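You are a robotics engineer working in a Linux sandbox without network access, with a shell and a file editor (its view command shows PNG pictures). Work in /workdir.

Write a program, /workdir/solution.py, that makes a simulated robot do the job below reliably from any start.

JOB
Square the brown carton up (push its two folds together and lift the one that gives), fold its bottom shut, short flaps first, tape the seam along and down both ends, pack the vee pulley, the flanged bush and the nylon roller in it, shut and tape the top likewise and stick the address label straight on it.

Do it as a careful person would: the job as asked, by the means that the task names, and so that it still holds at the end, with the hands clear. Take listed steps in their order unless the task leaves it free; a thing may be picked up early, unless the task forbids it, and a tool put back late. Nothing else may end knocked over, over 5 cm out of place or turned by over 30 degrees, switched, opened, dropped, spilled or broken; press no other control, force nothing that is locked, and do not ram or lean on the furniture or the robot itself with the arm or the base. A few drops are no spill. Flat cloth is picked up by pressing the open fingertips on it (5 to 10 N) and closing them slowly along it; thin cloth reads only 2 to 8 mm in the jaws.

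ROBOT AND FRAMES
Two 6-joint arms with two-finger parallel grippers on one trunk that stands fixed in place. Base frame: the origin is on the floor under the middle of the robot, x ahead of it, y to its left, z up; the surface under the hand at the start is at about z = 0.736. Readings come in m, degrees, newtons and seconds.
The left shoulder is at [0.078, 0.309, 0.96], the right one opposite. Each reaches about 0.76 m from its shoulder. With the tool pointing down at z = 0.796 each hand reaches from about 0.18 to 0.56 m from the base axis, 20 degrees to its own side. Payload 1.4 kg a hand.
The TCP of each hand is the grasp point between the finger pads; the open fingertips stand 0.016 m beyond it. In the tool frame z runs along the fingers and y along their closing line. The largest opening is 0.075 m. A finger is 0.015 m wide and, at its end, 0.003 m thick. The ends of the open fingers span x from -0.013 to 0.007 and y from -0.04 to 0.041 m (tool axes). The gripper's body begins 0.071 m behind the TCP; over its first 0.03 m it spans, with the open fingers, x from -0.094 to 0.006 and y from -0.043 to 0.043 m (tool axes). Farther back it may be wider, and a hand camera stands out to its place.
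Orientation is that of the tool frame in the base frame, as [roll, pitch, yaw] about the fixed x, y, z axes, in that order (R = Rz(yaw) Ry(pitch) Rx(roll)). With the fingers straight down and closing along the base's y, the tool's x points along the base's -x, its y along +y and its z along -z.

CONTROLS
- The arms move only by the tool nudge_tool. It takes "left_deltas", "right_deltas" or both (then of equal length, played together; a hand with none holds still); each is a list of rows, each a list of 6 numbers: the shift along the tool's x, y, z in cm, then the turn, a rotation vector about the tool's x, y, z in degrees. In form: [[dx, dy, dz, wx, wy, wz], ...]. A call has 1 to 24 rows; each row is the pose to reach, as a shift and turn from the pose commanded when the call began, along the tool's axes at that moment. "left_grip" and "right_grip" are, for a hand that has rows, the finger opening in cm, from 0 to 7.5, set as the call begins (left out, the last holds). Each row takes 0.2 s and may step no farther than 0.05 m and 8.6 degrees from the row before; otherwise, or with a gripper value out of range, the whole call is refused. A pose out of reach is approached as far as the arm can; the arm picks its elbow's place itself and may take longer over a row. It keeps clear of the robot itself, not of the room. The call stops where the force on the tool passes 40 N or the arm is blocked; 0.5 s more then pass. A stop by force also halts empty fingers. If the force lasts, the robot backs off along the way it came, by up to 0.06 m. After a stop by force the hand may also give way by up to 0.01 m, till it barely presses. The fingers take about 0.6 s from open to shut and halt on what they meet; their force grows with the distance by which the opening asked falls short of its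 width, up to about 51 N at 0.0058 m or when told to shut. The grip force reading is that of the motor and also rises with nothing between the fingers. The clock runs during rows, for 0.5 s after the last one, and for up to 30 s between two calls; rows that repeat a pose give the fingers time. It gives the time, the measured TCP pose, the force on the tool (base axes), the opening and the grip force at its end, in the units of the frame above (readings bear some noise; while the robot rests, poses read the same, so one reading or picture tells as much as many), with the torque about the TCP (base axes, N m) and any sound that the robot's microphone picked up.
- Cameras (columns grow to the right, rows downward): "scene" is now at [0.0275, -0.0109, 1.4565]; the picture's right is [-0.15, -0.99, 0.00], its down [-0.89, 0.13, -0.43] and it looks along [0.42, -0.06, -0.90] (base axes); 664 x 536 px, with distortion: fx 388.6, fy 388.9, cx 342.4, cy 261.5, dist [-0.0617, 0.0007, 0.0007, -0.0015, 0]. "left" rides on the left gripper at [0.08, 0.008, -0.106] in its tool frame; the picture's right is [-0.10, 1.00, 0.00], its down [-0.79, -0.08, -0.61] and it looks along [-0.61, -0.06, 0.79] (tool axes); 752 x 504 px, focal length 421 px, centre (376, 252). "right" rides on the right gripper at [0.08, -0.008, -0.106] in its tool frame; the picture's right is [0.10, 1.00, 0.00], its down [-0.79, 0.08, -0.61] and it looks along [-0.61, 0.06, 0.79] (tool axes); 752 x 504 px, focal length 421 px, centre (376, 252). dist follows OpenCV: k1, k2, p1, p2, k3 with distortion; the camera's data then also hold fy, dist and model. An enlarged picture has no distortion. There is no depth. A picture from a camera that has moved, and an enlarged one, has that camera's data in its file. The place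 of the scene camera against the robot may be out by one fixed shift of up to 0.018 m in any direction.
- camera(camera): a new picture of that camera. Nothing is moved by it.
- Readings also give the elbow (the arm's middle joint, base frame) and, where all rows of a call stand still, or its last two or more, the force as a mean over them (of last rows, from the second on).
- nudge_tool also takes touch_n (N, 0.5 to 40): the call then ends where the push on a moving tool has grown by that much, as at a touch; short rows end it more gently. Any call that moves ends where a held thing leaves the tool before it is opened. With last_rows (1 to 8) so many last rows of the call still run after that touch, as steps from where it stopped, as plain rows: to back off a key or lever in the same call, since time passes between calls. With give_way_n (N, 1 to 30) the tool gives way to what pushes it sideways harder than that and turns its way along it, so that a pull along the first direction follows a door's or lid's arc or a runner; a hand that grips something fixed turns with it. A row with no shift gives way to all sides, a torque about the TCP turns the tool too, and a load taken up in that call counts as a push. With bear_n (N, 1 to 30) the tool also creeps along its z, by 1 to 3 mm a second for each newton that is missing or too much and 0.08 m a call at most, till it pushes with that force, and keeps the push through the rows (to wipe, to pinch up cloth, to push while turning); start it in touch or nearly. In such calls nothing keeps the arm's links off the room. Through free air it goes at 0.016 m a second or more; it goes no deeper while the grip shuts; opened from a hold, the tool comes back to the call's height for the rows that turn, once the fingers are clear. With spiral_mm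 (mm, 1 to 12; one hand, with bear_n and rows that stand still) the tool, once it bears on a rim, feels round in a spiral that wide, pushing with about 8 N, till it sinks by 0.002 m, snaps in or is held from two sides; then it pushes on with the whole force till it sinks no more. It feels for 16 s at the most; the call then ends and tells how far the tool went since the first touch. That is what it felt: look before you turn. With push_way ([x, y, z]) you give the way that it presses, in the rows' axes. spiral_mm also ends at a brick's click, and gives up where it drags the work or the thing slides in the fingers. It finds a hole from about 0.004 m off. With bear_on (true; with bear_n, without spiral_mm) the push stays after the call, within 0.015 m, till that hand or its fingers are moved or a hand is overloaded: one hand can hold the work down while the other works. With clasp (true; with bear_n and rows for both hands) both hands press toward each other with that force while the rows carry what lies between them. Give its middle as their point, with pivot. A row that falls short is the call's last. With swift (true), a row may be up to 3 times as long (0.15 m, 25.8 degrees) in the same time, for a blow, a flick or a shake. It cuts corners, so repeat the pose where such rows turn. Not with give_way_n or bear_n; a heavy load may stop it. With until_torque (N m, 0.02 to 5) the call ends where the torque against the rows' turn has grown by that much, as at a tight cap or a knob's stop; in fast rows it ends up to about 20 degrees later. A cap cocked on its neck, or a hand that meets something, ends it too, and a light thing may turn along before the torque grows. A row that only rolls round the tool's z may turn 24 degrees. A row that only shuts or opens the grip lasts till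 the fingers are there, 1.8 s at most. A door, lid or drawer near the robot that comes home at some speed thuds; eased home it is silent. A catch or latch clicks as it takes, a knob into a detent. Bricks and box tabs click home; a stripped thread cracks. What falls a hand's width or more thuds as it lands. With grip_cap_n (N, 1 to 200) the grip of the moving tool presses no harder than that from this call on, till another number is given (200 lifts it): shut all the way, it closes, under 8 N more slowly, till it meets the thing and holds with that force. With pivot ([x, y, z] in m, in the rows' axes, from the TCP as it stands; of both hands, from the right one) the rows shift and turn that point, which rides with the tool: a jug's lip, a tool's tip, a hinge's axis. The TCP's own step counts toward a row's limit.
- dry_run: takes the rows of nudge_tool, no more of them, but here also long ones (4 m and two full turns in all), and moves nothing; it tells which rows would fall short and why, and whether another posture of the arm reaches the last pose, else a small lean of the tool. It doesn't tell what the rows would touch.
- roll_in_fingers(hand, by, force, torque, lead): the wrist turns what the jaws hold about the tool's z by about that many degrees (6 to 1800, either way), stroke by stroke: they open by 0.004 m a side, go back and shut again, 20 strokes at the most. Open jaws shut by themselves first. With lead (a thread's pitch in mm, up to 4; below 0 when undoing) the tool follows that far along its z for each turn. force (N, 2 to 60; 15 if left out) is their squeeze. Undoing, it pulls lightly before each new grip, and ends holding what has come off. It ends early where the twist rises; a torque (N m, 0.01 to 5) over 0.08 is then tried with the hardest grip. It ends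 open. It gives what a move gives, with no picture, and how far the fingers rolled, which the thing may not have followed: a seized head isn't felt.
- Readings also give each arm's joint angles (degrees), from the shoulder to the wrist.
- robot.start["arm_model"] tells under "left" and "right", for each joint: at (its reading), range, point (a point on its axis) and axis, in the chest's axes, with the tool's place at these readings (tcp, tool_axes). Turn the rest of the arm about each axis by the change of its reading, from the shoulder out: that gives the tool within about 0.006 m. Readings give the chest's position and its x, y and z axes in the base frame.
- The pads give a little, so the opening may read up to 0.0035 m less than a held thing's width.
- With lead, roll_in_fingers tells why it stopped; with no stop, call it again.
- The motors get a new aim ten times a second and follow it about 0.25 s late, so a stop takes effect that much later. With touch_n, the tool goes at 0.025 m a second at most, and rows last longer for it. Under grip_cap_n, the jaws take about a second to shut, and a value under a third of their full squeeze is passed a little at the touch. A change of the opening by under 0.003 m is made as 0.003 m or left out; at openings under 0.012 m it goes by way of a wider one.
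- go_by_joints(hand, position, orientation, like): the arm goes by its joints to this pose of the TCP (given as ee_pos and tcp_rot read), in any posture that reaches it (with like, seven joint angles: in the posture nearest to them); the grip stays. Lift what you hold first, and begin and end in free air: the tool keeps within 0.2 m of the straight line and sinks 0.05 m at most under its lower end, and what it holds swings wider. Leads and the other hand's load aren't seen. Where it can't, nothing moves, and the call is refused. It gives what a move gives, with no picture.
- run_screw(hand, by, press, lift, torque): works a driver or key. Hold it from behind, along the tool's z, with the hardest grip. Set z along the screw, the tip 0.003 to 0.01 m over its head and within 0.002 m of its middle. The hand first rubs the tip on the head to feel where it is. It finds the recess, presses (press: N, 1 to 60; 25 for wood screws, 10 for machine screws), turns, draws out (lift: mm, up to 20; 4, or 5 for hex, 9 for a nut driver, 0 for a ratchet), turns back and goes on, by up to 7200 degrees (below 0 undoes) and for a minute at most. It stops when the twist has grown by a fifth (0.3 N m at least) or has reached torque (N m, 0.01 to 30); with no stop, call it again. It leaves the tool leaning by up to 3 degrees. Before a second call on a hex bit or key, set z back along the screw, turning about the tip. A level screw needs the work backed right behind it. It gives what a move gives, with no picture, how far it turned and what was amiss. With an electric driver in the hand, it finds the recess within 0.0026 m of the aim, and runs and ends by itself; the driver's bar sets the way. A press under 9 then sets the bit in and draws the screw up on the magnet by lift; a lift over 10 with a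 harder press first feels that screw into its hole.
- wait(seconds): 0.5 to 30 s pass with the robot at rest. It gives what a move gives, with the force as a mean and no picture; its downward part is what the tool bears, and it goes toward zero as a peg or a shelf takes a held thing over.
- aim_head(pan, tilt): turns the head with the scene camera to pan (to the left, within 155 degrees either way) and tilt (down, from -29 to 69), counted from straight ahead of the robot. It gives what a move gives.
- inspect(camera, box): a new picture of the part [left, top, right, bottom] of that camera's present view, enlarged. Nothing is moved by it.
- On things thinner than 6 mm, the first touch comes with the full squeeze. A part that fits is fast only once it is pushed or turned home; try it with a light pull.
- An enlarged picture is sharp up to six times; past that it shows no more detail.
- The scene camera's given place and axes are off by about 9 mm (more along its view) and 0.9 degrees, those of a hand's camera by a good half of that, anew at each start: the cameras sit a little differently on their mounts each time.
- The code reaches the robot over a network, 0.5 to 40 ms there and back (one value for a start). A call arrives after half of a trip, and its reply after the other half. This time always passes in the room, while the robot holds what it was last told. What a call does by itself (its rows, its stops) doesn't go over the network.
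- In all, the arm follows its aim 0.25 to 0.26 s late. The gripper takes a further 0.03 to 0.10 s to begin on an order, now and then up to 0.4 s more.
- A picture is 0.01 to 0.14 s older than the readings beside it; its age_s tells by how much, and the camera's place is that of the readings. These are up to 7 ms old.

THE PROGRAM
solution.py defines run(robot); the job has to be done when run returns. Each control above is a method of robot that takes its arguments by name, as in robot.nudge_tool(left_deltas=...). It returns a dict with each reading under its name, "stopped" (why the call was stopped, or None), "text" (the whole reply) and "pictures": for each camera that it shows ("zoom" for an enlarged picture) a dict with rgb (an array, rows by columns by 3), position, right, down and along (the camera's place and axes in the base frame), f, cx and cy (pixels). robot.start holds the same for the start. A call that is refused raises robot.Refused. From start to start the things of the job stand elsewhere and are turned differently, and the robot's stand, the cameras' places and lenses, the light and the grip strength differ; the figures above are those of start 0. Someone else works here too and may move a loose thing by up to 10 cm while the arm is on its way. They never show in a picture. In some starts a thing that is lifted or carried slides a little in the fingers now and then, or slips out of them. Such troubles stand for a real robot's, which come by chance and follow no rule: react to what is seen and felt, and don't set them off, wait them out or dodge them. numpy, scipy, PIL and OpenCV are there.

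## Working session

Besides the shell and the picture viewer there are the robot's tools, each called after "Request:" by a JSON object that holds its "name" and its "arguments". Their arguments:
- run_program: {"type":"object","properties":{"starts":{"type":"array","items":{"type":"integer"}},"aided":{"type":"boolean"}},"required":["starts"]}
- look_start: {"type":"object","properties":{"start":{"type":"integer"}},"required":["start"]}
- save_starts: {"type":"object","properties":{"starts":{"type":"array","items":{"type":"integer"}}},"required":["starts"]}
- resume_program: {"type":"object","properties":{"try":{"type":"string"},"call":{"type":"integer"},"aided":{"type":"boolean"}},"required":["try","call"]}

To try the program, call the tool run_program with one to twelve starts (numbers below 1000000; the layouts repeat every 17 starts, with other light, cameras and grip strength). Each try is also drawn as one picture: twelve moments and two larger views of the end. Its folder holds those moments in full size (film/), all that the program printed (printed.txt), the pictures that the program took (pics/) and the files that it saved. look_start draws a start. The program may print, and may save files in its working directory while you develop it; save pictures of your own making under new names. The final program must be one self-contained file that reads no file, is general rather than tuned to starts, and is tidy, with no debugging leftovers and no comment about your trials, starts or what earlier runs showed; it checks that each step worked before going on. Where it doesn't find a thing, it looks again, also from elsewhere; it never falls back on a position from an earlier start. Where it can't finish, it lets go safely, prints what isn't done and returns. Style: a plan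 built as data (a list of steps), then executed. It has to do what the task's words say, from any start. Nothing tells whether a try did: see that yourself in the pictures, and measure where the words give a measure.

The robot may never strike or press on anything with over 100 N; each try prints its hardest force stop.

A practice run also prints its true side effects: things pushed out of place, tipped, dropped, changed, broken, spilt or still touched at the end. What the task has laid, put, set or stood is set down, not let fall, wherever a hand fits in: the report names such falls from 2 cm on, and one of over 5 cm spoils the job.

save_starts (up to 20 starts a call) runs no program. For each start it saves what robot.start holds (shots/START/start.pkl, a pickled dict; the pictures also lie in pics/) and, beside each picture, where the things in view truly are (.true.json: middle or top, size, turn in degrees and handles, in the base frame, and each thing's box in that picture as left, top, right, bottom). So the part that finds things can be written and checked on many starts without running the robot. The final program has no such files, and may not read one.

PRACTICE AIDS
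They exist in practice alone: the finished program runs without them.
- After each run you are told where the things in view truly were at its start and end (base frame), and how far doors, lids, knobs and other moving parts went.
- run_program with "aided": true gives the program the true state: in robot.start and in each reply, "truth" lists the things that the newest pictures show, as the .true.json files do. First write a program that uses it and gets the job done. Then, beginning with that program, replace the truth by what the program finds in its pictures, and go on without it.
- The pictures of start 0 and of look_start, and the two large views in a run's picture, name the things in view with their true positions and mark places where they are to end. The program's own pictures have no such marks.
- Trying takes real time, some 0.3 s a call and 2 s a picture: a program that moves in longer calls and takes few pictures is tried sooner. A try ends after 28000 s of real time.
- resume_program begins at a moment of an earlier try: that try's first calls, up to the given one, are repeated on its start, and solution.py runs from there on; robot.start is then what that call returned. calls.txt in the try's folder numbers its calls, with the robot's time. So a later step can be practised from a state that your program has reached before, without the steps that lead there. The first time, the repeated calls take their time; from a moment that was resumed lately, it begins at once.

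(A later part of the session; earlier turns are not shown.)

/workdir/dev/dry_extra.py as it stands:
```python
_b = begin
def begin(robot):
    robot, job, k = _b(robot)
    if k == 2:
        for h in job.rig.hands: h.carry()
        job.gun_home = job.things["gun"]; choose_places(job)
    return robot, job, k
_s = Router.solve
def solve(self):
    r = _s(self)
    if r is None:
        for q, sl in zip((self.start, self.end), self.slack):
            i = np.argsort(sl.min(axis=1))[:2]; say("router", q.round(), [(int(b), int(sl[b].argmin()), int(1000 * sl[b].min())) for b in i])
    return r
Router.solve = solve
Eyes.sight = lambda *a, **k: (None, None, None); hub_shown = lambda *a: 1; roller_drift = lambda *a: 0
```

```bash
cd /workdir && cat src/pack.py src/tape.py src/plan.py
```

```text
# ---------------------------------------------------------------- the parts


def part_goal(part, foot, facing, lean, back=0.0):
    """A hand round a part, facing that azimuth and leaning back by that many degrees."""
    tool = turn(UP, facing) @ frame([sin(lean), 0, -cos(lean)], -EX)
    return Goal(foot + part.hold * UP - back * tool[:, 2], oriented(tool, 0.8), [(EY, UP, 2.0)], local=Part.PADS)


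def way_down(job, hand, name, foot, lean):
    """A way for the open hand down onto a part that stands there."""
    def facing(aside):
        stages, slack = ((min(lean, 25), 0.09), (lean, 0.045), (lean, 0)), [25, 6, 6]
        goals = [part_goal(PARTS[name], foot, azimuth(foot - hand.arm.point[0]) + aside, *stage) for stage in stages]
        job.rig.plan(hand, goals, job.room(*job.things, sunk=0.02), gap=OPEN, within=slack, margin=0.015)
        return job.rig.plan(hand, goals, job.room(name, sunk=0.006), gap=OPEN, tips=True, within=slack, margin=0.006)

    return first_that_works(facing, [(aside,) for aside in (0, 20, -20, 40, -40, 60, -60)], f"the {name} is out of reach")


def pick(job, hand, name, lean):
    rig, part = job.rig, job.things[name]
    job.approach({hand: way_down(job, hand, name, part.foot, lean)}, OPEN)
    if np.linalg.norm(job.spot_part(name, part.foot, 0.03, hand).foot - part.foot) > 0.015:
        raise Failed(f"the {name} has been moved")
    way = way_down(job, hand, name, (part.foot + job.things[name].foot) / 2, lean)
    rig.follow({hand: way}, step=0.015)
    rig.grip(hand, 0, grip_cap_n=40)
    say("gap", hand.gap)  #D
    if abs(hand.gap - part.width) > 0.005:
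        raise Failed(f"the fingers missed the {name}")
    hand.carry(name, [(*Part.PADS, part.radius)])
    hand.lay_down = lambda: put(job, hand, way)
    rig.follow({hand: way[1::-1]}, step=0.02)


def put(job, hand, way):
    """Lower the part along the way, let it go and come back."""
    rig = job.rig
    job.approach({hand: way})
    if hand.gap < 0.01:
        raise Failed(f"the {hand.holds} has slipped out")
    rig.follow({hand: way[1:]}, step=0.015)
    part_note(job, hand.holds)  #D
    rig.grip(hand, min(OPEN, hand.gap + 0.014))
    part_note(job, hand.holds)  #D
    hand.carry()
    rig.follow({hand: way[-2::-1]}, step=0.02)


def elbow_room(job, points):
    """How far points on the table lie outside the room that the work on the carton takes."""
    goal = job.upright
    room = [ball(goal.centre - 0.12 * UP, 0.23), ball(goal.centre - 0.12 * UP - 0.17 * goal.u, 0.14)]
    if job.carton.skew < 20:
        room += [box(c.centre, c.axes, [0.18, 0, 0.123], 0.06) for c in (dragged(job.carton, job.flat, share) for share in (0, 0.5, 1))]
    return Obstacles(room).gaps(points).min(axis=-1)


def free_spots(job, name):
    """Spots on the table where a part is out of the way and within the left hand's reach, the best first."""
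    spots = Chart(job.table, 0.02, (0.6, 0.24), (0.3, 0)).points.reshape(-1, 3)
    others = Obstacles([b for key, thing in job.things.items() if key not in (name, "carton") for b in thing.boxes()])
    reach = np.linalg.norm((spots - job.rig.left.arm.point[0])[:, :2], axis=1)
    inset = np.array([job.inset(spot) for spot in spots])
    merit = np.min([elbow_room(job, spots), others.gaps(spots + 0.015 * UP).min(axis=1) - 0.06, 3 * (inset - 0.04),
                    0.5 - reach, reach - 0.25 - 0.12 * sin(PARTS[name].lean)], axis=0)
    return spots[np.argsort(-np.minimum(merit, 0.005) + 0.02 * inset)[:30]]


def put_aside(job, name):
    """Move a part to a free spot from which it is easily taken again."""
    def at_spot(hand, lean, spot):
        way = way_down(job, hand, name, spot, lean)
        way_down(job, job.rig.left, name, spot, PARTS[name].lean)
        return hand, lean, spot, way

    def by_hand(hand, lean):
        way_down(job, hand, name, job.things[name].foot, lean)
        return first_that_works(at_spot, [(hand, lean, spot) for spot in free_spots(job, name)], "no free spot")

    choices = [(hand, lean) for hand in job.rig.hands for lean in (30, 45, 10)]
    hand, lean, spot, way = first_that_works(by_hand, choices, f"the {name} is out of reach")
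    say("aside", name, hand.name, lean, spot)  #D
    pick(job, hand, name, lean)
    put(job, hand, way)
    job.things[name] = PARTS[name].placed(spot)
    job.park()
    job.see_part(name)


def make_room(job):
    """Move the parts out of the carton's way, the nearest first."""
    for name in sorted(PARTS, key=lambda name: np.linalg.norm(job.things[name].foot - job.rig.left.arm.point[0])):
        if elbow_room(job, job.see_part(name).foot) < -0.01:
            put_aside(job, name)


def packed(job, name):
    """Look for a part, and tell whether it stands in the carton."""
    along, across, _ = (job.see_part(name).foot - job.carton.centre) @ job.carton.axes
    return abs(along) < Carton.LONG / 2 and abs(across) < Carton.SHORT / 2


def pack(job, name, along):
    """Stand a part on the carton's floor, so far along the seam from the middle."""
    hand, carton, part = job.rig.left, carton_ready(job), PARTS[name]
    if not packed(job, name):
        try:
            way_down(job, hand, name, job.things[name].foot, part.lean)
        except Failed:
            put_aside(job, name)
        pick(job, hand, name, part.lean)
        floor = carton.centre - (Carton.TALL / 2 - 0.005) * UP
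        stages = [(along - 0.025, 0.2), (along - 0.02, 0.14), (along - 0.008, 0.08), (along, 0.04), (along, 0)]
        goals = [part_goal(part, floor + at * carton.u + height * UP, azimuth(carton.u), part.lean) for at, height in stages]
        put(job, hand, job.rig.plan(hand, goals, job.room("carton", sunk=0.02), gap=part.width))
        job.things[name] = part.placed(floor + along * carton.u)
        job.park()
        job.see_carton()
        if not packed(job, name):
            raise Failed(f"the {name} is not in the carton")
    del job.things[name]
# ---------------------------------------------------------------- the tape gun

# The roller's way over the carton, in legs. Each entry: along the seam and above the rim (m), how far the
# surface there faces from up toward the far end and how far the gun leans (degrees), push and pull (N).
TAPE_WAY = {
    "start": [(0.135, -0.04, 90, -15, 0, 0)],
    "far end": [(0.105, -0.05, 90, -15, 0, 0), (0.105, -0.05, 90, -15, 6, 2), (0.105, -0.002, 90, -15, 5, 2.5),
                (0.105, 0.012, 90, -15, 1.5, 2.5), (0.1, 0.002, 0, -15, 0, 1), (0.095, 0, 0, -15, 6, 1), (0.07, 0, 0, -10, 7, 2),
                (0.05, 0, 0, -12, 7, 1.5)],
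    "seam": [(0, 0, 0, 5, 7, 1.5), (-0.05, 0, 0, 25, 7, 1.5), (-0.095, 0, 0, 40, 6, 1), (-0.125, 0, 0, 46, 2, 1), (-0.115, -0.012, -90, 52, 0, 1)],
    "near end": [(-0.112, -0.012, -90, 54, 0, 1), (-0.105, -0.012, -90, 54, 0, 1), (-0.105, -0.012, -90, 54, 7, 1),
                 (-0.105, -0.056, -90, 52, 7, 1.5)],
    "cut": [(-0.105, -0.056, -90, pitch, 6, 1) for pitch in (42, 38, 34, 28, 20)],
}

# The tool's axes in those of the gun: for turning it on the table, and for taping.
TO_TURN, TO_TAPE = frame([sin(30), 0, -cos(30)], -EX), frame(-UP, EX)


def in_hand(point, hold=TO_TAPE):
    return (point - Gun.GRIP) @ hold


def handle_goal(gun, hold, height):
    return Goal(gun.at(Gun.GRIP) + height * UP, oriented(gun.axes @ hold, 1.0), local=TCP)


def take_gun(job, hold):
    rig, hand, gun = job.rig, job.rig.right, job.see_gun()
    way = rig.plan(hand, [handle_goal(gun, hold, height) for height in (0.08, 0.04, 0.0)], job.room("gun"), gap=OPEN)
    job.approach({hand: way}, OPEN)
    rig.follow({hand: way[1:]}, step=0.02)
    rig.grip(hand, 0, grip_cap_n=200)
    if abs(hand.gap - Gun.HANDLE) > 0.006:
        raise Failed("the fingers missed the gun's handle")
    hand.carry("gun", [(*in_hand(point, hold), radius) for point, radius in Gun.BALLS], Gun.WEIGHT, in_hand(Gun.MASS, hold))
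    hand.lay_down = lambda: lay_gun(job, gun, hold)
    rig.follow({hand: rig.shifted(hand, 0.02 * UP)}, step=0.015)
    gun_note(job, "taken", hold)  #D


def lay_gun(job, gun, hold):
    rig, hand = job.rig, job.rig.right
    if hand.place()[2] > job.table + 0.08:
        job.approach({hand: rig.plan(hand, [handle_goal(gun, hold, 0.08)], job.room())})
    rig.follow({hand: rig.plan(hand, [handle_goal(gun, hold, 0.02)], job.room(sunk=0.03), seed=hand.q)}, step=0.02, swing=6)
    hand.carry()
    way = rig.plan(hand, [handle_goal(gun, hold, height) for height in (0.0, 0.08)], job.room("gun"), seed=hand.q)
    rig.follow({hand: way[:1]}, step=0.01)
    gun_note(job, "laid", hold)  #D
    rig.grip(hand, OPEN)
    rig.follow({hand: way[1:]}, step=0.02)
    job.things["gun"] = gun


def ready_place(job):
    """Where the gun is to lie so that the wrist can take it for taping."""
    shoulder = job.rig.right.arm.point[0] * [1, 1, 0] + job.table * UP
    others = Obstacles(job.things["leaflet"].boxes() + [ball(job.upright.centre + 0.15 * (job.upright.u - UP), 0.12)])

    def place(bearing, reach):
        axes = turn(UP, bearing + 80)
        return Gun(shoulder + reach * heading(bearing) - axes @ (Gun.GRIP * [1, 1, 0]), axes)

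    def cost(gun):
        points = gun.at([Gun.ROLL, Gun.ROLLER, Gun.GRIP])
        room = min(others.gaps(points).min() - 0.09, min(map(job.inset, points)) - 0.04, 0)
        return np.linalg.norm(gun.foot - job.gun_home.foot) - 5 * room

    return min((place(bearing, reach) for bearing in range(-60, -20, 3) for reach in np.arange(0.36, 0.47, 0.02)), key=cost)


def bring_gun(job, goal):
    def off():
        job.park()
        gun = job.see_gun()
        return np.any(np.array(apart((gun.foot, gun.axes), (goal.foot, goal.axes))) > [0.025, 9])

    if off():
        take_gun(job, TO_TURN)
        lay_gun(job, goal, TO_TURN)
        if off():
            raise Failed("the gun does not lie as it should")


def ready_gun(job):
    bring_gun(job, ready_place(job))


def return_gun(job):
    bring_gun(job, job.gun_home)


def roller_goal(carton, along, height, facing, pitch, push, pull):
    normal, ahead = carton.axes @ [sin(facing), 0, cos(facing)], carton.axes @ [-cos(facing), 0, sin(facing)]
    tool = carton.axes @ frame(EY, [sin(pitch), 0, -cos(pitch)])
    point = carton.rim + carton.axes @ [along, 0, height] + (Gun.ROLLER_RADIUS + Carton.BOARD / 2) * normal
    return Goal(point, [(EZ, tool[:, 2], 1.5), (EX, tool[:, 0], 0.5)], local=in_hand(Gun.ROLLER), force=pull * ahead - push * normal)


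def hold_aside(job, way):
    """Move the left hand from the seam to a corner of the carton, out of the gun's way."""
    rig, (left, right), carton = job.rig, job.rig.hands, job.carton
    goals = [fingertip(carton.rim + carton.axes @ [-0.06, 0.06, height], -carton.w, 45, -carton.u, -press * UP)
             for height, press in ((0.03, 0), (0.004, 0), (0.002, 16))]
    aside = rig.plan(left, goals, job.room("carton") + [b for q in way for b in right.balls(q, 0.02)], gap=0)
    rig.follow({left: rig.shifted(left, 0.005 * UP, 0.03 * UP)}, step=0.015)
    rig.follow({left: aside[:1]}, grips={left: 0})
    rig.follow({left: aside[1:]}, step=0.012)


def held_gun(hand, shift=(0, 0), tilt=(0, 0)):
    """The gun in the hand, shifted along x and y and tilted about the tool's y and z."""
    p, R = hand.arm.fk(hand.q)
    axes = R @ tilted([0, *tilt]) @ TO_TAPE.T
    return Gun(p + [*shift, 0] - axes @ Gun.GRIP, axes)


def hub_shown(gun, view, colours):
    """The share of the gun's hub that is red in the picture."""
    hub = view.outline(gun.hulls()[1:]) > 0
    return colours.red[hub].sum() / (hub.sum() + 1)


def roller_drift(job):
    """How far beside the seam the roller is: as the head sees the gun or, if its hub is hidden, as the joints tell."""
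    right, carton = job.rig.right, job.carton
    view, colours, _ = job.eyes.sight(right.place(), 0.4)
    fit = Fit((view, colours.red & (colours.light > -2), colours.wood | colours.brown))
    gun = fit.best(lambda x: held_gun(right, x[:2], x[2:]), [0.008, 0.008, 2, 2])
    drift_note(job, fit, gun, hub_shown(gun, view, colours))  #D
    return ((gun if hub_shown(gun, view, colours) > 0.5 else held_gun(right)).at(Gun.ROLLER) - carton.rim) @ carton.w


def run_gun(job):
    """Hold the long flaps shut and run the gun up the far end, along the seam and down the near end, then tip it to cut."""
    rig, (left, right) = job.rig, job.rig.hands
    ready_gun(job)
    carton_ready(job)
    hold_longs(job)
    carton = job.see_carton()
    take_gun(job, TO_TAPE)
    rig.follow({right: rig.shifted(right, 0.05 * UP, 0.13 * UP)}, step=0.02)
    names, goals = zip(*[(name, roller_goal(carton, *stage)) for name, leg in TAPE_WAY.items() for stage in leg])
    way, steer = rig.plan(right, goals, job.room("carton")), np.zeros(3)
    stages = {name: np.flatnonzero(np.array(names) == name) for name in TAPE_WAY}
    job.approach({right: way})
    gun_note(job, "ready", TO_TAPE)  #D
    if hub_shown(held_gun(right), *job.eyes.sight(hand=right)[:2]) < 0.7:
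        raise Failed("the gun has slipped in the fingers")

    def roll(*stages):
        rig.follow({right: [right.arm.beside(way[stage], steer) for stage in stages],
                    left: [left.pushing(held, -0.6 * goals[stage].force * [1, 1, 0]) for stage in stages]}, step=0.008, swing=3)
        gun_note(job, names[stages[-1]], TO_TAPE)  #D

    held, rig.heard = left.aim, ""
    for name in ("far end", "seam", "near end"):
        if name == "seam":
            hold_aside(job, way[stages[name][0]:])
            held = left.aim
        steer -= roller_drift(job) * carton.w
        roll(*stages[name])
    for stage in stages["cut"]:
        if not rig.heard.endswith("snap"):
            roll(stage)
    rig.follow({right: rig.shifted(right, -0.02 * carton.u, 0.02 * UP - 0.025 * carton.u), left: [held]}, step=0.015)
    rig.follow({left: rig.shifted(left, 0.005 * UP, 0.05 * UP + 0.03 * carton.w)}, step=0.015)
    job.park(left)
    rig.follow({right: rig.shifted(right, 0.09 * UP - 0.01 * carton.u)}, step=0.015)
    lay_gun(job, ready_place(job), TO_TAPE)
    job.park()


def tape_contrast(carton, view, colours, line):
    """How much more orange than the board beside them these points are, which lie along the seam and above the rim."""
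    points = carton.rim + np.array([[[along, across, height] for across in np.linspace(-0.06, 0.06, 31)] for along, height in line]) @ carton.axes.T
    warmth = view.sample(points, blur(colours.warmth, 2))
    return np.median(warmth[:, 11:20], axis=1) - np.maximum(np.median(warmth[:, :5], axis=1), np.median(warmth[:, -5:], axis=1))


def taped(job, line, hand=None):
    """Whether the head or a hand sees tape all along that line."""
    view, colours, _ = job.eyes.sight(job.carton.rim, 0.4, hand)
    tape_note(job, view, line, tape_contrast(job.carton, view, colours, line))  #D
    return np.all(tape_contrast(job.carton, view, colours, line) > 0.06)


def tape_seam(job):
    run_gun(job)
    carton, right = job.see_carton(), job.rig.right
    near, far = ([(end * (Carton.LONG / 2 + Carton.BOARD), -depth) for depth in (0.016, 0.031, 0.046)] for end in (-1, 1))
    whole = taped(job, near + [(along, 0) for along in np.linspace(-0.09, 0.09, 8)])
    job.show(right, carton.centre + Carton.LONG / 2 * carton.u, carton.axes @ [0.1, -0.1, 0.1])
    whole &= taped(job, far, right)
    job.park()
    if not whole:
        raise Failed("the tape does not run all the way")
# ---------------------------------------------------------------- the plan

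ATTEMPTS = 3
PLAN = [
    ("learn where cameras and fingers are", calibrate),
    ("find the things", find_things),
    ("make room for the carton", make_room),
    ("push the carton's folds together and lift one", open_up),
    ("bend the carton open", bend_open),
    ("stand it bottom up", stand_up),
    ("set it square", set_square),
    ("lay the tape gun ready", ready_gun),
    ("fold the bottom's short flaps", fold_shorts),
    ("fold the bottom's first long flap", crease_long, FRONT),
    ("fold the bottom's second long flap", crease_long, BACK),
    ("tape the bottom", tape_seam),
    ("tip the carton on its end", tip_over, 0),
    ("tip it on its bottom", tip_over, -1),
    ("open the top wide", spread_flap),
    ("pack the vee pulley", pack, "vee pulley", 0.068),
    ("pack the flanged bush", pack, "flanged bush", 0.012),
    ("pack the nylon roller", pack, "nylon roller", -0.044),
    ("fold the top's short flaps", fold_shorts),
    ("fold the top's first long flap", crease_long, FRONT),
    ("fold the top's second long flap", crease_long, BACK),
    ("tape the top", tape_seam),
    ("put the tape gun back", return_gun),
    ("stick the label on", stick_label),
    ("make sure that the label is straight", check_label),
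]


def attempt(job, action, *details):
    """Do something; gives what went wrong, if anything did."""
    try:
        action(job, *details)
    except (Failed, job.robot.Refused) as trouble:
        fail_note(job, trouble)  #D
        return trouble
    return None


def run(robot):
    robot, job, first = begin(robot)  #D
    job = Job(robot)  #F
    for index, (what, *step) in enumerate(PLAN):
        if index < first: continue  #D
        if step_note(job, index, what): return  #D
        for count in range(ATTEMPTS):
            job.retrying = count > 0
            trouble = attempt(job, *step)
            if trouble is None:
                break
            if attempt(job, Job.back_off):
                attempt(job, Job.back_off)
        else:
            print(f"Could not {what}: {trouble}.")  #D
            print(f"Could not {what}: {trouble}. Also not done: {', '.join(later[0] for later in PLAN[index + 1:]) or 'nothing'}.")  #F
            return
    step_note(job, len(PLAN), "end")  #D
```

```bash
cd /workdir && cat src/flaps.py src/label.py src/survey.py
```

```text
# ---------------------------------------------------------------- flaps


def pinch_goal(carton, side, along, lean, angle=None, back=0.0, camera=1, force=(0, 0, 0), radius=0.06):
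    """The fingers round a flap's free edge, leaning along its crease by that many degrees."""
    hinge, axes = carton.flap(side, angle)
    tool = axes @ frame([-cos(lean), 0, sin(lean)], [0, 0, -camera])
    return Goal(hinge + axes @ [radius, 0, along] - back * tool[:, 2], oriented(tool, 1.0), local=TCP, force=force)


def short_side(hand):
    """A hand's short flap, where along its crease the hand works, and how it leans."""
    return (LEFT, 0.035, -5) if hand.side > 0 else (RIGHT, 0.018, -22)


def short_pinch(carton, hand, **options):
    return pinch_goal(carton, *short_side(hand), camera=-1, **options)


def check_pinch(job, hands):
    if min(hand.gap for hand in hands) < 0.001:
        raise Failed("the fingers missed the flap")


def pinch_shorts(job, hands):
    """Take hold of the short flaps, each with the hand on its side."""
    rig = job.rig
    ways = {h: rig.plan(h, [short_pinch(job.carton, h, back=back) for back in (0.06, 0.0)], job.room("carton"), gap=OPEN) for h in hands}
    job.approach(ways, OPEN)
    rig.follow(legs(ways, 1), step=0.015)
    rig.follow(legs(ways, 1), grips=dict.fromkeys(hands, 0), grip_cap_n=200)
    check_pinch(job, hands)


def push_goal(carton, hand, angle, inward=1, push=0.0, off=0.0, up=0.0):
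    """One finger of the open hand against the short flap on its side, to push it in (1) or out (-1). The left hand leans clear of the right."""
    side, along, lean = short_side(hand)
    hinge, upright = carton.flap(side, 0)
    axes = carton.flap(side, angle)[1]
    tool = carton.flap(side, 3 * inward - 9 if side == LEFT else 0)[1] @ frame([-cos(lean), 0, sin(lean)], EZ)
    finger = [-0.003, 0.04 * inward * np.sign(tool[:, 1] @ upright[:, 1]), 0.015]
    below_edge = carton.flap(side, inward * max(inward * angle, 20))[1][:, 0] * np.interp(angle, [90, 135], [0.018, 0.03])
    point = hinge + axes @ [carton.FLAP, -0.002 * inward, along] - below_edge + upright @ [up, -off * inward, 0]
    return Goal(point, oriented(tool, 0.6), local=finger, force=push * (inward * axes[:, 1] - 0.25 * UP))


def push_short(job, hand, end, force):
    """Push a short flap round to that angle, while the other hand holds the opposite one."""
    rig, anchor, carton, side = job.rig, job.rig.other(hand), job.carton, short_side(hand)[0]
    start = np.clip(carton.flaps[side], -70, 20)
    inward = np.sign(end - start)
    goals = [push_goal(carton, hand, start, inward, off=0.022, up=up) for up in (0.055, 0)] + [push_goal(carton, hand, start, inward)]
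    for angle in np.arange(end, start, -20 * inward)[::-1]:
        goals.append(push_goal(carton, hand, angle, inward, force * np.interp(abs(angle - start), [0, 20], [0.5, 1])))
    way = rig.plan(hand, goals, job.room("carton"), gap=OPEN)
    job.approach({hand: way}, OPEN)
    brace = [anchor.pushing(anchor.aim, -0.7 * goal.force * [1, 1, 0] - UP) for goal in goals]
    rig.follow({hand: way[1:], anchor: brace[1:-1] + [anchor.aim]}, step=0.012)
    job.carton = carton.folded({side: end})
    st(job, "pushed")  #D


def spread_flap(job):
    """Bend the near short flap outward, which makes room for the hand."""
    carton_ready(job)
    pinch_shorts(job, [job.rig.right])
    push_short(job, job.rig.left, -100, 4)
    job.rig.wait(8)
    job.let_go(job.rig.hands, rise=0.09)
    job.carton = job.carton.folded({LEFT: -60})
    job.park()
    if job.see_carton(flaps=[LEFT]).flaps[LEFT] > -35:
        raise Failed("the flap does not stay open")


def tuck_short(job, hand):
    """Push a short flap in and clamp it to its wall, bent well past shut."""
    rig, (side, along, _) = job.rig, short_side(hand)
    push_short(job, hand, 130, 5)
    hinge, upright = job.carton.flap(side, 0)
    clamp = Goal(hinge + upright @ [-0.034, 0.014, along], push_goal(job.carton, hand, 0).along, force=-4.5 * UP)
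    rig.follow({hand: rig.plan(hand, [clamp], job.room("carton"), seed=hand.q)}, step=0.004, grips={hand: 0.024}, grip_cap_n=20, rest=4)
    st(job, "clamped", True)  #D


def fold_shorts(job):
    left, right = job.rig.hands
    if carton_ready(job).flaps[RIGHT] < 45:
        pinch_shorts(job, [right])
        tuck_short(job, left)
        job.let_go([right])
        tuck_short(job, right)
        job.rig.wait(12)
        job.let_go([left, right], 0.055, 0.13)
    job.carton = job.carton.folded({LEFT: 85, RIGHT: 85})
    job.park()
    if job.see_carton(job.carton, job.carton.folded({RIGHT: 0})).flaps[RIGHT] < 45:
        raise Failed("the short flaps do not stay down")


def hold_shorts(job):
    """Keep both short flaps down with the open fingers of the right hand. Gives the hand's way out."""
    rig, right, carton = job.rig, job.rig.right, job.carton
    tool = carton.axes @ frame([-sin(5), -sin(8), -cos(8)], -EY)
    stages = (0.11, 0), (0.03, 0), (-0.014, 2)
    goals = [Goal(carton.rim + carton.axes @ [0, -0.042, height], oriented(tool, 0.6), force=-press * UP) for height, press in stages]
    way = rig.plan(right, goals, job.room("carton"), gap=OPEN)
    job.approach({right: way}, OPEN)
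    rig.follow({right: way[1:]}, step=0.015)
    st(job, "holding", True)  #D
    return rig.shifted(right, *np.array([[0, 0.005, 0.03], [0, 0.03, 0.08], [0.06, 0.03, 0.14]]) @ carton.axes.T)


def closing_arc(carton, side, along):
    """Places and forces for a fingertip that comes down on a half shut long flap and presses it flat."""
    def at(angle):
        hinge, axes = carton.flap(side, angle)
        return hinge + axes @ [0.053, -0.003, 0] + along * carton.u

    start = carton.flaps[side]
    return [(at(start) + 0.05 * UP, 0 * UP)] + [(at(start + share * (90 - start)), -10 * share * UP) for share in (0, 0.4, 0.7, 1)]


def hold_front(job, clear_of=()):
    """Press the front long flap flat with the right hand. Gives the hand's way out."""
    rig, right, carton = job.rig, job.rig.right, job.carton
    goals = [fingertip(point, carton.w, 35, -carton.w, force) for point, force in closing_arc(carton, FRONT, 0.083)]
    way = rig.plan(right, goals, job.room("carton") + list(clear_of), gap=0)
    job.approach({right: way}, 0)
    rig.follow({right: way[1:]}, step=0.012)
    st(job, "front down", True)  #D
    return way[-2::-1]


def crease_long(job, side):
    """Take a long flap by its near end and roll it almost shut, while the right hand keeps down what is in its way."""
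    def camera_clears_stand(carton):
        return (carton.wall(side)[0] - 0.226 * carton.u)[0] > 0.213

    rig, (left, right), carton = job.rig, job.rig.hands, carton_ready(job, camera_clears_stand)
    sign, start = 1 if side == BACK else -1, carton.flaps[side]

    def at(angle, press=0.0, back=0.0):
        return pinch_goal(carton, side, -0.094 * sign, 72 * sign, angle, back, sign, -press * UP, 0.044 + back)

    goals = [at(start, back=0.04), at(start), at(start, 4), at(15, 5), at(32, 6), at(50, 7), at(65, 8), at(77, 8), at(65, 3), at(45), at(45, back=0.04)]
    way = rig.plan(left, goals, job.room("carton"), gap=0.02, margin=0.018)
    job.approach({left: way}, 0.05)
    rig.follow({left: way[1:2]}, step=0.015)
    rig.grip(left, 0, grip_cap_n=200)
    st(job, "pinched")  #D
    check_pinch(job, [left])
    out = hold_shorts(job) if side == FRONT else hold_front(job)
    job.carton = carton.folded({side: max(start, 20)})
    rig.follow({left: way[2:5]}, step=0.012, swing=5)
    st(job, "32", True)  #D
    if side == FRONT:
        rig.follow({right: out}, step=0.02)
    rig.follow({left: way[5:8]}, step=0.012, swing=5)
    st(job, "80", True)  #D
    rig.wait(10)
    rig.follow({left: way[8:10]}, step=0.012, swing=5)
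    if side == BACK:
        rig.follow({right: out}, step=0.015)
    rig.grip(left, 0.03)
    rig.follow({left: way[10:]}, step=0.015)
    job.carton = carton.folded({side: 45})
    job.park()
    if job.see_carton().flaps[side] < 30:
        raise Failed("the long flap does not stay bent")


def hold_longs(job):
    """Press the long flaps shut one after the other, and leave the left hand's fingers astride the seam."""
    rig, (left, right), carton = job.rig, job.rig.hands, job.carton
    arc = closing_arc(carton, BACK, -0.045)
    goals = [fingertip(point - 0.022 * carton.w, carton.u, 24, -carton.u, force, 0.6) for point, force in arc + [(arc[-1][0], -19 * UP)]]
    way = rig.plan(left, goals, job.room("carton"), gap=0.04)
    hold_front(job, [b for q in way[:2] for b in left.balls(q, 0.025)])
    job.approach({left: way}, 0.04)
    rig.follow({left: way[1:-1]}, step=0.012)
    st(job, "both down", True)  #D
    rig.follow({left: way[-1:], right: rig.shifted(right, 0.005 * UP, 0.05 * (UP - carton.w + carton.u))}, step=0.012)
    job.carton = carton.folded(dict.fromkeys(range(4), 90))
    job.park(right)
    st(job, "shut", True)  #D
# ---------------------------------------------------------------- the label

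PEEL = (-0.05, 0.015), (0, 0), (-0.01, 0.02), (-0.03, 0.05), (-0.05, 0.11)
LAY = (0, 0.11), (0.02, 0.06), (0.008, 0.035), (0.002, 0.012), (0.002, 0.018), (-0.03, 0.018), (-0.06, 0.06)


def label_way(job, label, aside, tilt, stages, gap, room):
    """The left hand's way at a label's near edge, with one finger above the other.

    The fingers point `aside` of the label's length and down by `tilt`. Each stage is a shift along the label and a height.
    """
    along, ahead = label.axes[:, 0], turn(UP, aside) @ label.axes[:, 0]
    edge, tool = label.at([-Label.LENGTH / 2, 0, Label.HEIGHT]), frame(ahead * cos(tilt) - UP * sin(tilt), cross(UP, ahead))
    goals = [Goal(edge + forward * along + height * UP, oriented(tool, 1.0), local=TCP) for forward, height in stages]
    return job.rig.plan(job.rig.left, goals, room, gap=gap, within=[15, 3, 6, 8] + [15] * (len(stages) - 4), margin=0.012)


def label_on(carton):
    """The label as it is to lie: along the seam, on the middle of a long flap."""
    return Label(carton.rim + 0.035 * carton.w + (Carton.BOARD / 2 - Label.HEIGHT) * UP, carton.axes)


def peel_way(job, carton):
    """How far aside the fingers are to point and their way to peel the label off, with the carton standing as given."""
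    def ways(aside):
        label_way(job, label_on(carton), aside, 30, LAY, 0, job.room("carton"))
        return aside, label_way(job, job.things["label"], aside, 15, PEEL, 0.03, job.room("label", "carton") + carton.boxes())

    return first_that_works(ways, [(0,), (-15,), (15,), (-30,), (30,)], "the label is out of reach")


def clear_feeder(job):
    """Move the carton, if it keeps the hand from the label."""
    def shifted(*shift):
        peel_way(job, job.carton.moved([*shift, 0]))
        return np.array([*shift, 0])

    job.park()
    job.see_carton()
    job.see_label()
    shift = first_that_works(shifted, [(0, 0), (0, -0.03), (-0.01, -0.06), (-0.02, -0.09)], "the label is out of reach")
    say("label shift", shift)  #D
    if shift.any():
        clasp(job, job.carton.centre + shift - 0.015 * EY, seam_of(job.carton))


def take_label(job, way):
    rig, left = job.rig, job.rig.left
    job.approach({left: way}, 0.03)
    rig.follow({left: way[1:2]}, step=0.01)
    rig.grip(left, 0, grip_cap_n=200)
    rig.follow({left: way[2:]}, step=0.007)
    down = left.arm.fk(left.q)[1].T @ -UP
    left.carry(None, [(*(0.04 * EZ + 0.005 * down), 0.04), (*(0.075 * EZ + 0.02 * down), 0.04)])


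def check_label_held(job):
    """Look for the white of the label before the left hand's fingers."""
    ahead = job.rig.left.place(0.06 * EZ) - 0.012 * UP
    view, colours, _ = job.eyes.sight(ahead, 0.3)
    say("label held", colours.white[view.behind([ball(ahead, 0.04)])].mean())  #D
    if colours.white[view.behind([ball(ahead, 0.04)])].mean() < 0.04:
        raise Failed("the label is not in the fingers")


def stick_label(job):
    """Lay the label on the carton and dab it down with the other hand."""
    clear_feeder(job)
    rig, (left, right), carton, stuck = job.rig, job.rig.hands, job.carton, label_on(job.carton)
    aside, peel = peel_way(job, carton)
    say("aside", aside)  #D
    way = label_way(job, stuck, aside, 30, LAY, 0, job.room("carton"))
    spots = [(0.025, 0)] + [(along, across) for along in (0, -0.035, 0.035) for across in (-0.015, 0.015)]
    goals = [fingertip(stuck.at([*spot, Label.HEIGHT + height]), carton.w, 20, -carton.w, -press * UP, 0.4)
             for spot in spots for height, press in ((0.03, 0), (0.002, 0), (0.002, 4), (0.002, 0), (0.03, 0))]
    dabs = rig.plan(right, goals, job.room("carton"), gap=0)
    take_label(job, peel)
    job.approach({left: way})
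    check_label_held(job)
    rig.follow({left: way[1:4]}, step=0.008)
    left.carry()
    st(job, "laid", True, 0.3)  #D
    job.approach({right: dabs}, 0)
    rig.follow({right: dabs[1:3]}, step=0.012)
    rig.follow({left: way[4:5]}, grips={left: 0.013}, rest=2)
    rig.follow({left: way[5:]}, step=0.007)
    job.park(left)
    rig.follow({right: dabs[3:]}, step=0.012)


def check_label(job):
    job.park()
    wanted = label_on(job.see_carton())
    view, colours, arms = job.eyes.sight(job.carton.rim, 0.3)
    fit = Fit((view, solid(colours.white), ~arms))
    label = fit.best(wanted.moved, [0.01, 0.01, 5])
    label_note(job); say("seen", np.round(fit.agreement(label), 2), np.round(apart((label.foot, label.axes), (wanted.foot, wanted.axes)), 3))  #D
    if fit.agreement(label)[0] < 0.6 or apart((label.foot, label.axes), (wanted.foot, wanted.axes))[1] > 8:
        raise Failed("the label does not lie straight on the carton")
# ---------------------------------------------------------------- looking round

VIEWPOINTS = {
    "left": [
        [-30, -15, 140, 40, 30, 65], [10, 40, 65, 75, 80, -85], [20, 55, 65, 55, 25, 95],
        [25, 65, 35, 75, 35, 95], [30, 35, 75, 60, 100, 100], [50, 65, 25, 65, 85, 95],
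        [65, 10, 130, 0, 120, -90], [75, 10, 135, 35, 155, -105], [75, 65, 40, 65, 145, -85],
    ],
    "right": [
        [-50, 40, 70, 70, 85, -95], [-40, 40, 70, 60, 90, 80], [-20, 25, 105, 70, 25, 95],
        [0, 55, 60, 60, 155, -90], [5, 10, 130, 5, 60, 100], [15, 65, 30, 75, 55, 35],
        [20, 30, 110, 25, 160, -105], [50, 45, 55, 70, 95, -100], [70, -10, 130, 70, 135, -15],
    ],
}


def find_furniture(job):
    """Find the table's edge and the leaflet."""
    view, colours, _ = job.eyes.sight()
    chart = Chart(job.table, 0.003, x=(1.3, 0.1))

    def largest(mask, gap):
        found = chart.patches(grown(grown(view.sample(chart.points, mask.astype(np.uint8)), gap), -gap))
        if not found:
            raise Failed("the table is not as expected")
        return found[0]

    job.edge = cv2.convexHull(largest(colours.wood & (colours.light > -0.4), -3)[:, :2].astype(np.float32))[:, 0]
    paper = (colours.light > 0.12) & (colours.warmth < -0.04) & (colours.warmth > -0.25)
    rim = largest(grown(grown(solid(paper), -4), 4), 2)
    front = rim[rim[:, 0] < rim[:, 0].min() + 0.15]
    fit = Fit((view, view.outline([rim]) > 0, colours.wood))
    guess = Leaflet([front[:, 0].min() + 0.02, (front[:, 1].min() + front[:, 1].max()) / 2, job.table])
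    leaflet = job.accept("leaflet", fit, fit.best(guess.moved, [0.02, 0.02, 8]), 0.3)
    job.drawings = [view.place + view.ray(rim[:, 0]) for rim in rims((colours.warmth > 0.1) & view.outline(leaflet.hulls()))]


def calibrate(job):
    """Show the table to both hands' cameras in several postures, to learn where cameras, fingers and table truly are."""
    rig, eyes = job.rig, job.eyes
    job.park()
    eyes.aim(job.table)
    find_furniture(job)
    chart = Chart(job.table)
    above = np.zeros(chart.points.shape, np.uint8)
    for y in (0.1, -0.55, -0.2):
        view = eyes.look(np.array([0.5, y, job.table]), 0.65)
        inside = view.sample(chart.points, np.ones(view.rgb.shape[:2], np.float32)) > 0.999
        above[inside] = view.sample(chart.points)[inside]
    shots = {hand: [] for hand in rig.hands}
    for hand in rig.hands:
        for posture in VIEWPOINTS[hand.name]:
            rig.travel({hand: np.array(posture, float)}, job.room(sunk=-0.09), {hand: OPEN})
            rig.wait(0.5)
            shots[hand].append((hand.q, eyes.picture(hand.name)))
        rig.travel({hand: job.PARKED[hand.name]}, job.room(sunk=-0.09))
    job.table = eyes.calibrate(chart, above, shots)


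def find_flat_carton(job):
    view, colours, _ = job.eyes.sight()
    chart = Chart(job.table + 0.008, 0.003, (0.85, 0.15), (0.3, -0.8))
    patches = chart.patches(grown(grown(view.sample(chart.points, (colours.brown & ~colours.orange).astype(np.uint8)), -3), 5))
    if not patches:
        raise Failed("the carton is not to be seen")
    middle, yaw, _, _ = oblong(patches[0])
    u = heading(wrap(yaw + 90, 180) - 90)
    return job.see_carton(Carton(middle, frame(cross(u, UP), u), Carton.FLAT), skew=False)


def find_things(job):
    find_furniture(job)
    find_flat_carton(job)
    for _ in ("in the whole picture", "enlarged"):
        job.see_gun()
        job.see_label()
    for name in PARTS:
        job.see_part(name)
    job.gun_home = job.things["gun"]
    choose_places(job)


def choose_places(job):
    """Decide where the carton is to be squared up and where it is to stand, within both hands' reach and clear of what stays."""
    fixed = Obstacles([b for name in ("leaflet", "label", "gun") for b in job.things[name].boxes()])

    def lack(points, room):
        return np.maximum(room - fixed.gaps(points).min(axis=1), 0).max()

    def flat_cost(flat):
        edges = flat.centre + np.array([[u, 0.02, n] for u in np.linspace(-0.18, 0.18, 5) for n in np.linspace(-0.123, 0.123, 5)]) @ flat.axes.T
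        hands = flat.centre + np.array([[-0.26, 0.07, -0.05], [0.26, 0.04, -0.1], [0.26, 0.04, 0], [0.26, 0.04, 0.1]]) @ flat.axes.T
        return 5 * lack(edges, 0.03) + 2 * lack(hands, 0.04) + np.linalg.norm(flat.centre[:2] - [0.43, -0.22])

    def upright(bearing):
        foot = (job.rig.left.arm.point[0] + 0.535 * heading(bearing)) * [1, 1, 0] + job.table * UP
        return Carton(foot, turn(UP, bearing + 5)).resting(job.table)

    def upright_cost(bearing):
        carton = upright(bearing)
        hands = carton.centre + np.array([[0.24, 0, -0.03], [0.12, 0.09, -0.06], [0, 0.13, -0.06], [-0.105, 0.1, -0.06]]) @ carton.axes.T
        return lack(hands, 0.04) + 3 * max(0, 0.012 - job.inset(carton.fold(-1))) + 0.002 * abs(bearing + 45)

    flats = [Carton([x, y, job.carton.centre[2]], frame(-EX, -EY), Carton.FLAT) for x in np.arange(0.41, 0.46, 0.01) for y in np.arange(-0.28, -0.17, 0.01)]
    job.flat, job.upright = min(flats, key=flat_cost), upright(min(range(-53, -39), key=upright_cost))
    say("places", job.flat.centre, brief(job.upright))  #D
```

```bash
cd /workdir && cat dev/dry.py dev/lay.py dev/ed.py dev/sum.sh; cat src/turn.py; ls runs | tail -30
```

```text
#!/usr/bin/env python3
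"""dry.py RUN_START:STEP ... : kinematic stand-in from that step on"""
exec(open("/workdir/dev/lay.py").read())
DRY = True
os.makedirs("/tmp/dry", exist_ok=True); os.chdir("/tmp/dry")
D0 = pickle.load(open("/workdir/shots/6/start.pkl", "rb")); JOBS = []
class Fake:
    class Refused(Exception): pass
    start = {k: v for k, v in D0.items() if k != "truth"}; t = 0; close = 1
    def __getattr__(self, name):
        def call(**kw):
            job = JOBS[-1]; rig = job.rig; o = {k: v for k, v in self.start.items() if k in STD}; o.update(stopped=None, pictures={})
            if name == "nudge_tool": self.t += 0.5 + 0.2 * max(len(kw.get(h + "_deltas", [])) for h in ("left", "right"))
            if name == "wait": self.t += kw["seconds"]
            o["clock"] = self.t; rig.heard = "snap"; fr = [f.function for f in __import__("inspect").stack(0)]
            for h in rig.hands:
                if h.opening > 0: h.fake = h.opening
                elif h.name + "_grip" in kw:
                    near = min((np.linalg.norm(h.place() - t.foot), t.width) for t in [t for t in job.things.values() if isinstance(t, Part)] + [PARTS["vee pulley"]])
                    h.fake = 0.022 if "take_gun" in fr else near[1] if "pick" in fr else 0.002
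                o[h.name + "_joint angles"] = np.insert(h.aim, 2, 0); o[h.name + "_finger_gap"] = getattr(h, "fake", OPEN)
            d = rig.between(rig.left.aim, rig.right.aim)
            if d < 0.03: say("ARMS CLOSE", mm(d), fr[3:6])
            return o
        return call
def begin(robot):
    robot = Spy(robot); JOBS.append(state(*ARG)); return robot, JOBS[-1], ARG[1]
Job.see_carton = lambda self, *g, **k: self.carton
Job.see_gun = lambda self, *a, **k: self.things["gun"]
Job.see_label = lambda self, *a, **k: self.things["label"]
Hand.lags = lambda *a: False
Job.see_part = Job.spot_part = lambda self, name, *a, **k: self.things[name]
find_flat_carton = lambda job: job.carton
Eyes.sight = lambda *a, **k: (None, None, None); hub_shown = lambda *a: 1; roller_drift = lambda *a: 0
check_label = check_label_held = taped = lambda *a: True
PLAN.pop()
st = gun_note = part_note = lambda *a, **k: None
if os.path.exists("/workdir/dev/dry_extra.py"): exec(open("/workdir/dev/dry_extra.py").read())
for a in [a for a in sys.argv[1:] if ":" in a]:
    ARG = a.split(":")[0], int(a.split(":")[1]); LOG.clear(); t = time.time(); f = Fake(); run(f)
    print(a, f"sim {f.t:.0f} cpu {time.time() - t:.0f}", " | ".join(l.split(" ", 1)[1] if "==" not in l else "#" + l.split()[2] for l in LOG if "gap 0" not in l and "touch" not in l and "seated" not in l))
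import sys, json, glob, pickle
sys.path.insert(0, "/workdir/dev")
import build
exec(compile(build.source(), "src", "exec"))
def layout(s):
    T = {}
    for f in sorted(glob.glob(f"/workdir/shots/{s}/**/*.true.json", recursive=True)):
        d = json.load(open(f)); d = d if isinstance(d, list) else d.get("things", d)
        T.update({t["name"]: t for t in d})
    return T
import os
from PIL import Image
os.path.exists("/workdir/my/a.png") and os.remove("/workdir/my/a.png")
def rundir(r):
    n, _, s = str(r).partition("_")
    return sorted(glob.glob(f"/workdir/runs/{int(n):03d}_start{s or '*'}"))[0]
def state(r, k): return thaw(pickle.loads(pickle.load(open(rundir(r) + "/states.pkl", "rb"))[k][1]), {})
def logof(r): return pickle.load(open(rundir(r) + "/log.pkl", "rb"))
def pic(r, n):
    f = glob.glob(rundir(r) + f"/p{n:04d}_*.png")[0]
    d = json.load(open(f[:-3] + "json")); d["rgb"] = np.array(Image.open(f).convert("RGB")); return d
def save(im, name="a"): Image.fromarray(im).save(f"/workdir/my/{name}.png")
class Replay:
    """Serves one saved picture and the readings before it."""
    Refused = Exception
    def __init__(self, r, n):
        self.r = [x for k, _, _, x in logof(r) if k == n - 1][0]; self.start = self.r; self.p = pic(r, n); self.t = [x for k, _, _, x in logof(r) if k == n][0]
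    def wait(self, **k): return self.r
    def camera(self, camera, **k): return {**self.t, "pictures": {camera: self.p, "zoom": self.p}}
    inspect = camera
def replay(job, r, n):
    global DRY, LOUD
    DRY = LOUD = True; job.robot = job.rig.robot = job.eyes.robot = Spy(Replay(r, n), n - 2); return job
def rep(f, *pairs):
    p = f if "/" in f else f"/workdir/src/{f}.py"; s = open(p).read()
    for a, b in zip(pairs[::2], pairs[1::2]):
        assert s.count(a) == 1, (f, s.count(a), a)
        s = s.replace(a, b)
    open(p, "w").write(s)
def cut(f, start, end, new):
    p = f"/workdir/src/{f}.py"; s = open(p).read(); a = s.index(start); b = s.index(end, a) if end else len(s)
    open(p, "w").write(s[:a] + new + s[b:])
#!/bin/bash
# sum.sh FIRST [LAST]: failures and last step of runs
for n in $(seq $1 ${2:-$1}); do for d in /workdir/runs/$(printf %03d $n)_start*; do echo "## $(basename $d): $(grep '==' $d/say.txt | tail -1)"
awk '/==/{s=$3} /FAILED/ || (/ ! / && !/heard.: .(rip|snap)/ && !(/left the tool/ && (s==8||s==18))){print " #" s " " $0}' $d/say.txt | cut -c1-${W:-170} | head -${N:-8}; done; done
# ---------------------------------------------------------------- moving the whole carton


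def seam_of(carton):
    """The azimuth along the carton's long walls, however it is rolled."""
    return azimuth(cross(carton.w, UP))


def carried(job, carton, place, seam, roll, share=1.0, clear=0.0):
    """The carton on its way to a place and heading, while it rolls away from the robot by so many degrees."""
    axes = turn(UP, share * wrap(seam - seam_of(carton))) @ turn(carton.w, share * roll) @ carton.axes
    return carton.but(centre=carton.centre + share * (place - carton.centre), axes=axes).resting(job.table + clear)


def clasp_ways(job, carton, place, seam, roll):
    """Ways for both hands to clasp the carton by its long walls, at spots from which it hangs as it is to end, to carry it and let it go."""
    upward = (-heading(seam_of(carton)) if roll else UP) @ carton.axes
    spot = upward * [0.042, 0, 0.034 if roll else 0.02] + 0.003 * abs(upward[0]) * EZ
    pitches, lift = ((20, 95), 0.025) if roll else ((65, 65), 0.012)

    def at(hand, share, clear, squeeze, out=0.0):
        moved, pitch = carried(job, carton, place, seam, roll, share, clear), np.interp(share, [0, 1], pitches)
        ahead, inward = heading(seam_of(moved)) * cos(pitch) - UP * sin(pitch), -hand.side * moved.w
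        tool = frame(ahead * cos(38) + inward * sin(38), cross(moved.w, ahead))
        return Goal(moved.centre + moved.axes @ spot - (Carton.SHORT / 2 + 0.003 + out) * inward, oriented(tool, 0.3), force=squeeze * inward)

    stages = [(0, 0, 0, 0.035), (0, 0, 0), (0, 0, 7)] + [(share, lift, 7) for share in np.linspace(0, 1, 5)]
    stages += [(1, -0.004, 7), (1, 0, 0), (1, 0.005, 0, 0.035)]
    slack = [15 if roll else 30] * 4 + [30] * 7
    return {h: job.rig.plan(h, [at(h, *stage) for stage in stages], job.room("carton"), gap=0, within=slack, margin=0.016) for h in job.rig.hands}


def clasp(job, place, seam, roll=0):
    rig, carton = job.rig, job.carton
    ways = clasp_ways(job, carton, place, seam, roll)
    job.approach(ways, 0)
    rig.follow(legs(ways, 1, 3), step=0.01)
    st(job, "clasped")  #D
    rig.follow(legs(ways, 3, 9), step=0.015, swing=4)
    st(job, "down", True)  #D
    rig.follow(legs(ways, 9), step=0.01)
    job.carton = carried(job, carton, place, seam, roll)
    job.park()
    return see_rolled(job) if roll else job.see_carton(job.carton, carton)


def carton_ready(job, suits=lambda carton: True):
    """Look at the carton and, if it has strayed or does not suit, put it at the work place, turned until it suits with room to spare."""
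    goal = next(turned for turned in (job.upright.moved([0, 0, -angle]) for angle in range(90)) if suits(turned.moved([-0.01, 0, 0])))
    job.park()
    carton = job.see_carton()
    strayed = max(np.linalg.norm((carton.centre - goal.centre)[:2]) / 0.025, abs(wrap(seam_of(carton) - seam_of(goal))) / 9)
    if strayed > (0.4 if job.retrying else 1) or not suits(carton):
        clasp(job, goal.centre, seam_of(goal))
    return job.carton


def see_rolled(job):
    """Find the carton that is being turned over. Its outline is much the same however it is rolled, so the tape has to tell."""
    ends = [(end * Carton.LONG / 2, -depth) for end in (-1, 1) for depth in np.r_[0.01:0.051:0.01, 0.08:0.161:0.02]]
    line = np.array(ends + [(along, 0) for along in np.linspace(-0.09, 0.09, 8)])

    def likeness(carton, view, colours):
        sights = (view.place - carton.rim) @ carton.axes[:, ::2] - line
        seen = np.where(line[:, 1] < 0, sights[:, 0] * line[:, 0], sights[:, 1]) > 0
        tape, due = tape_contrast(carton, view, colours, line[seen]) > 0.12, line[seen, 1] > -0.06
        say("likeness", brief(carton), tape.astype(int), due.astype(int))  #D
        return tape[due].mean() - tape[~due].mean()

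    carton = job.carton.but(skew=90.0)
    roll = np.degrees(np.arccos(np.clip(carton.n[2], -1, 1)))
    return job.see_carton(*(carried(job, carton, carton.centre, seam_of(carton), angle - roll) for angle in (0, 90, 180)), judge=likeness)


def turning_place(job):
    """A place and heading at which both hands have room to roll the carton."""
    def tried(place, seam):
        standing = carried(job, job.carton, place, seam, 0)
        feet = np.vstack(standing.hulls())
        if min(map(job.inset, feet)) < 0.005 or Obstacles(job.room("carton", sunk=1)).gaps(feet).min() < 0.025:
            raise Failed("no room")
        clasp_ways(job, standing, place, seam, 90)
        return place, seam

    shifts = sorted((np.array([x, y, 0]) for x in (0, 0.025, 0.05, -0.025) for y in (0, -0.03, 0.03, -0.06)), key=np.linalg.norm)
    return first_that_works(tried, [(job.upright.centre + shift, seam) for shift in shifts for seam in (-20, -8)], "there is no room to turn the carton")


def tip_over(job, facing):
    """Roll the carton a quarter turn, after which its taped end faces sideways (0) or down (-1)."""
    job.park()
    if see_rolled(job).n[2] > facing + 0.5:
        end = (job.upright.centre, seam_of(job.upright)) if facing else turning_place(job)
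        try:
            clasp_ways(job, job.carton, *end, 90)
        except Failed:
            clasp(job, *turning_place(job))
        clasp(job, *end, 90)
    if job.carton.n[2] > facing + 0.5:
        raise Failed("the carton has not tipped")
    if facing:
        job.carton = job.carton.other_end()
068_start9
069_start10
070_start10
071_start10
072_start10
073_start10
074_start10
075_start10
076_start10
077_start10
078_start13
078_start14
078_start15
078_start16
079_start11
079_start12
079_start7
079_start8
080_start0
080_start11
081_start0
081_start11
082_start11
082_start13
082_start7
082_start8
083_start11
083_start14
083_start15
083_start16
```

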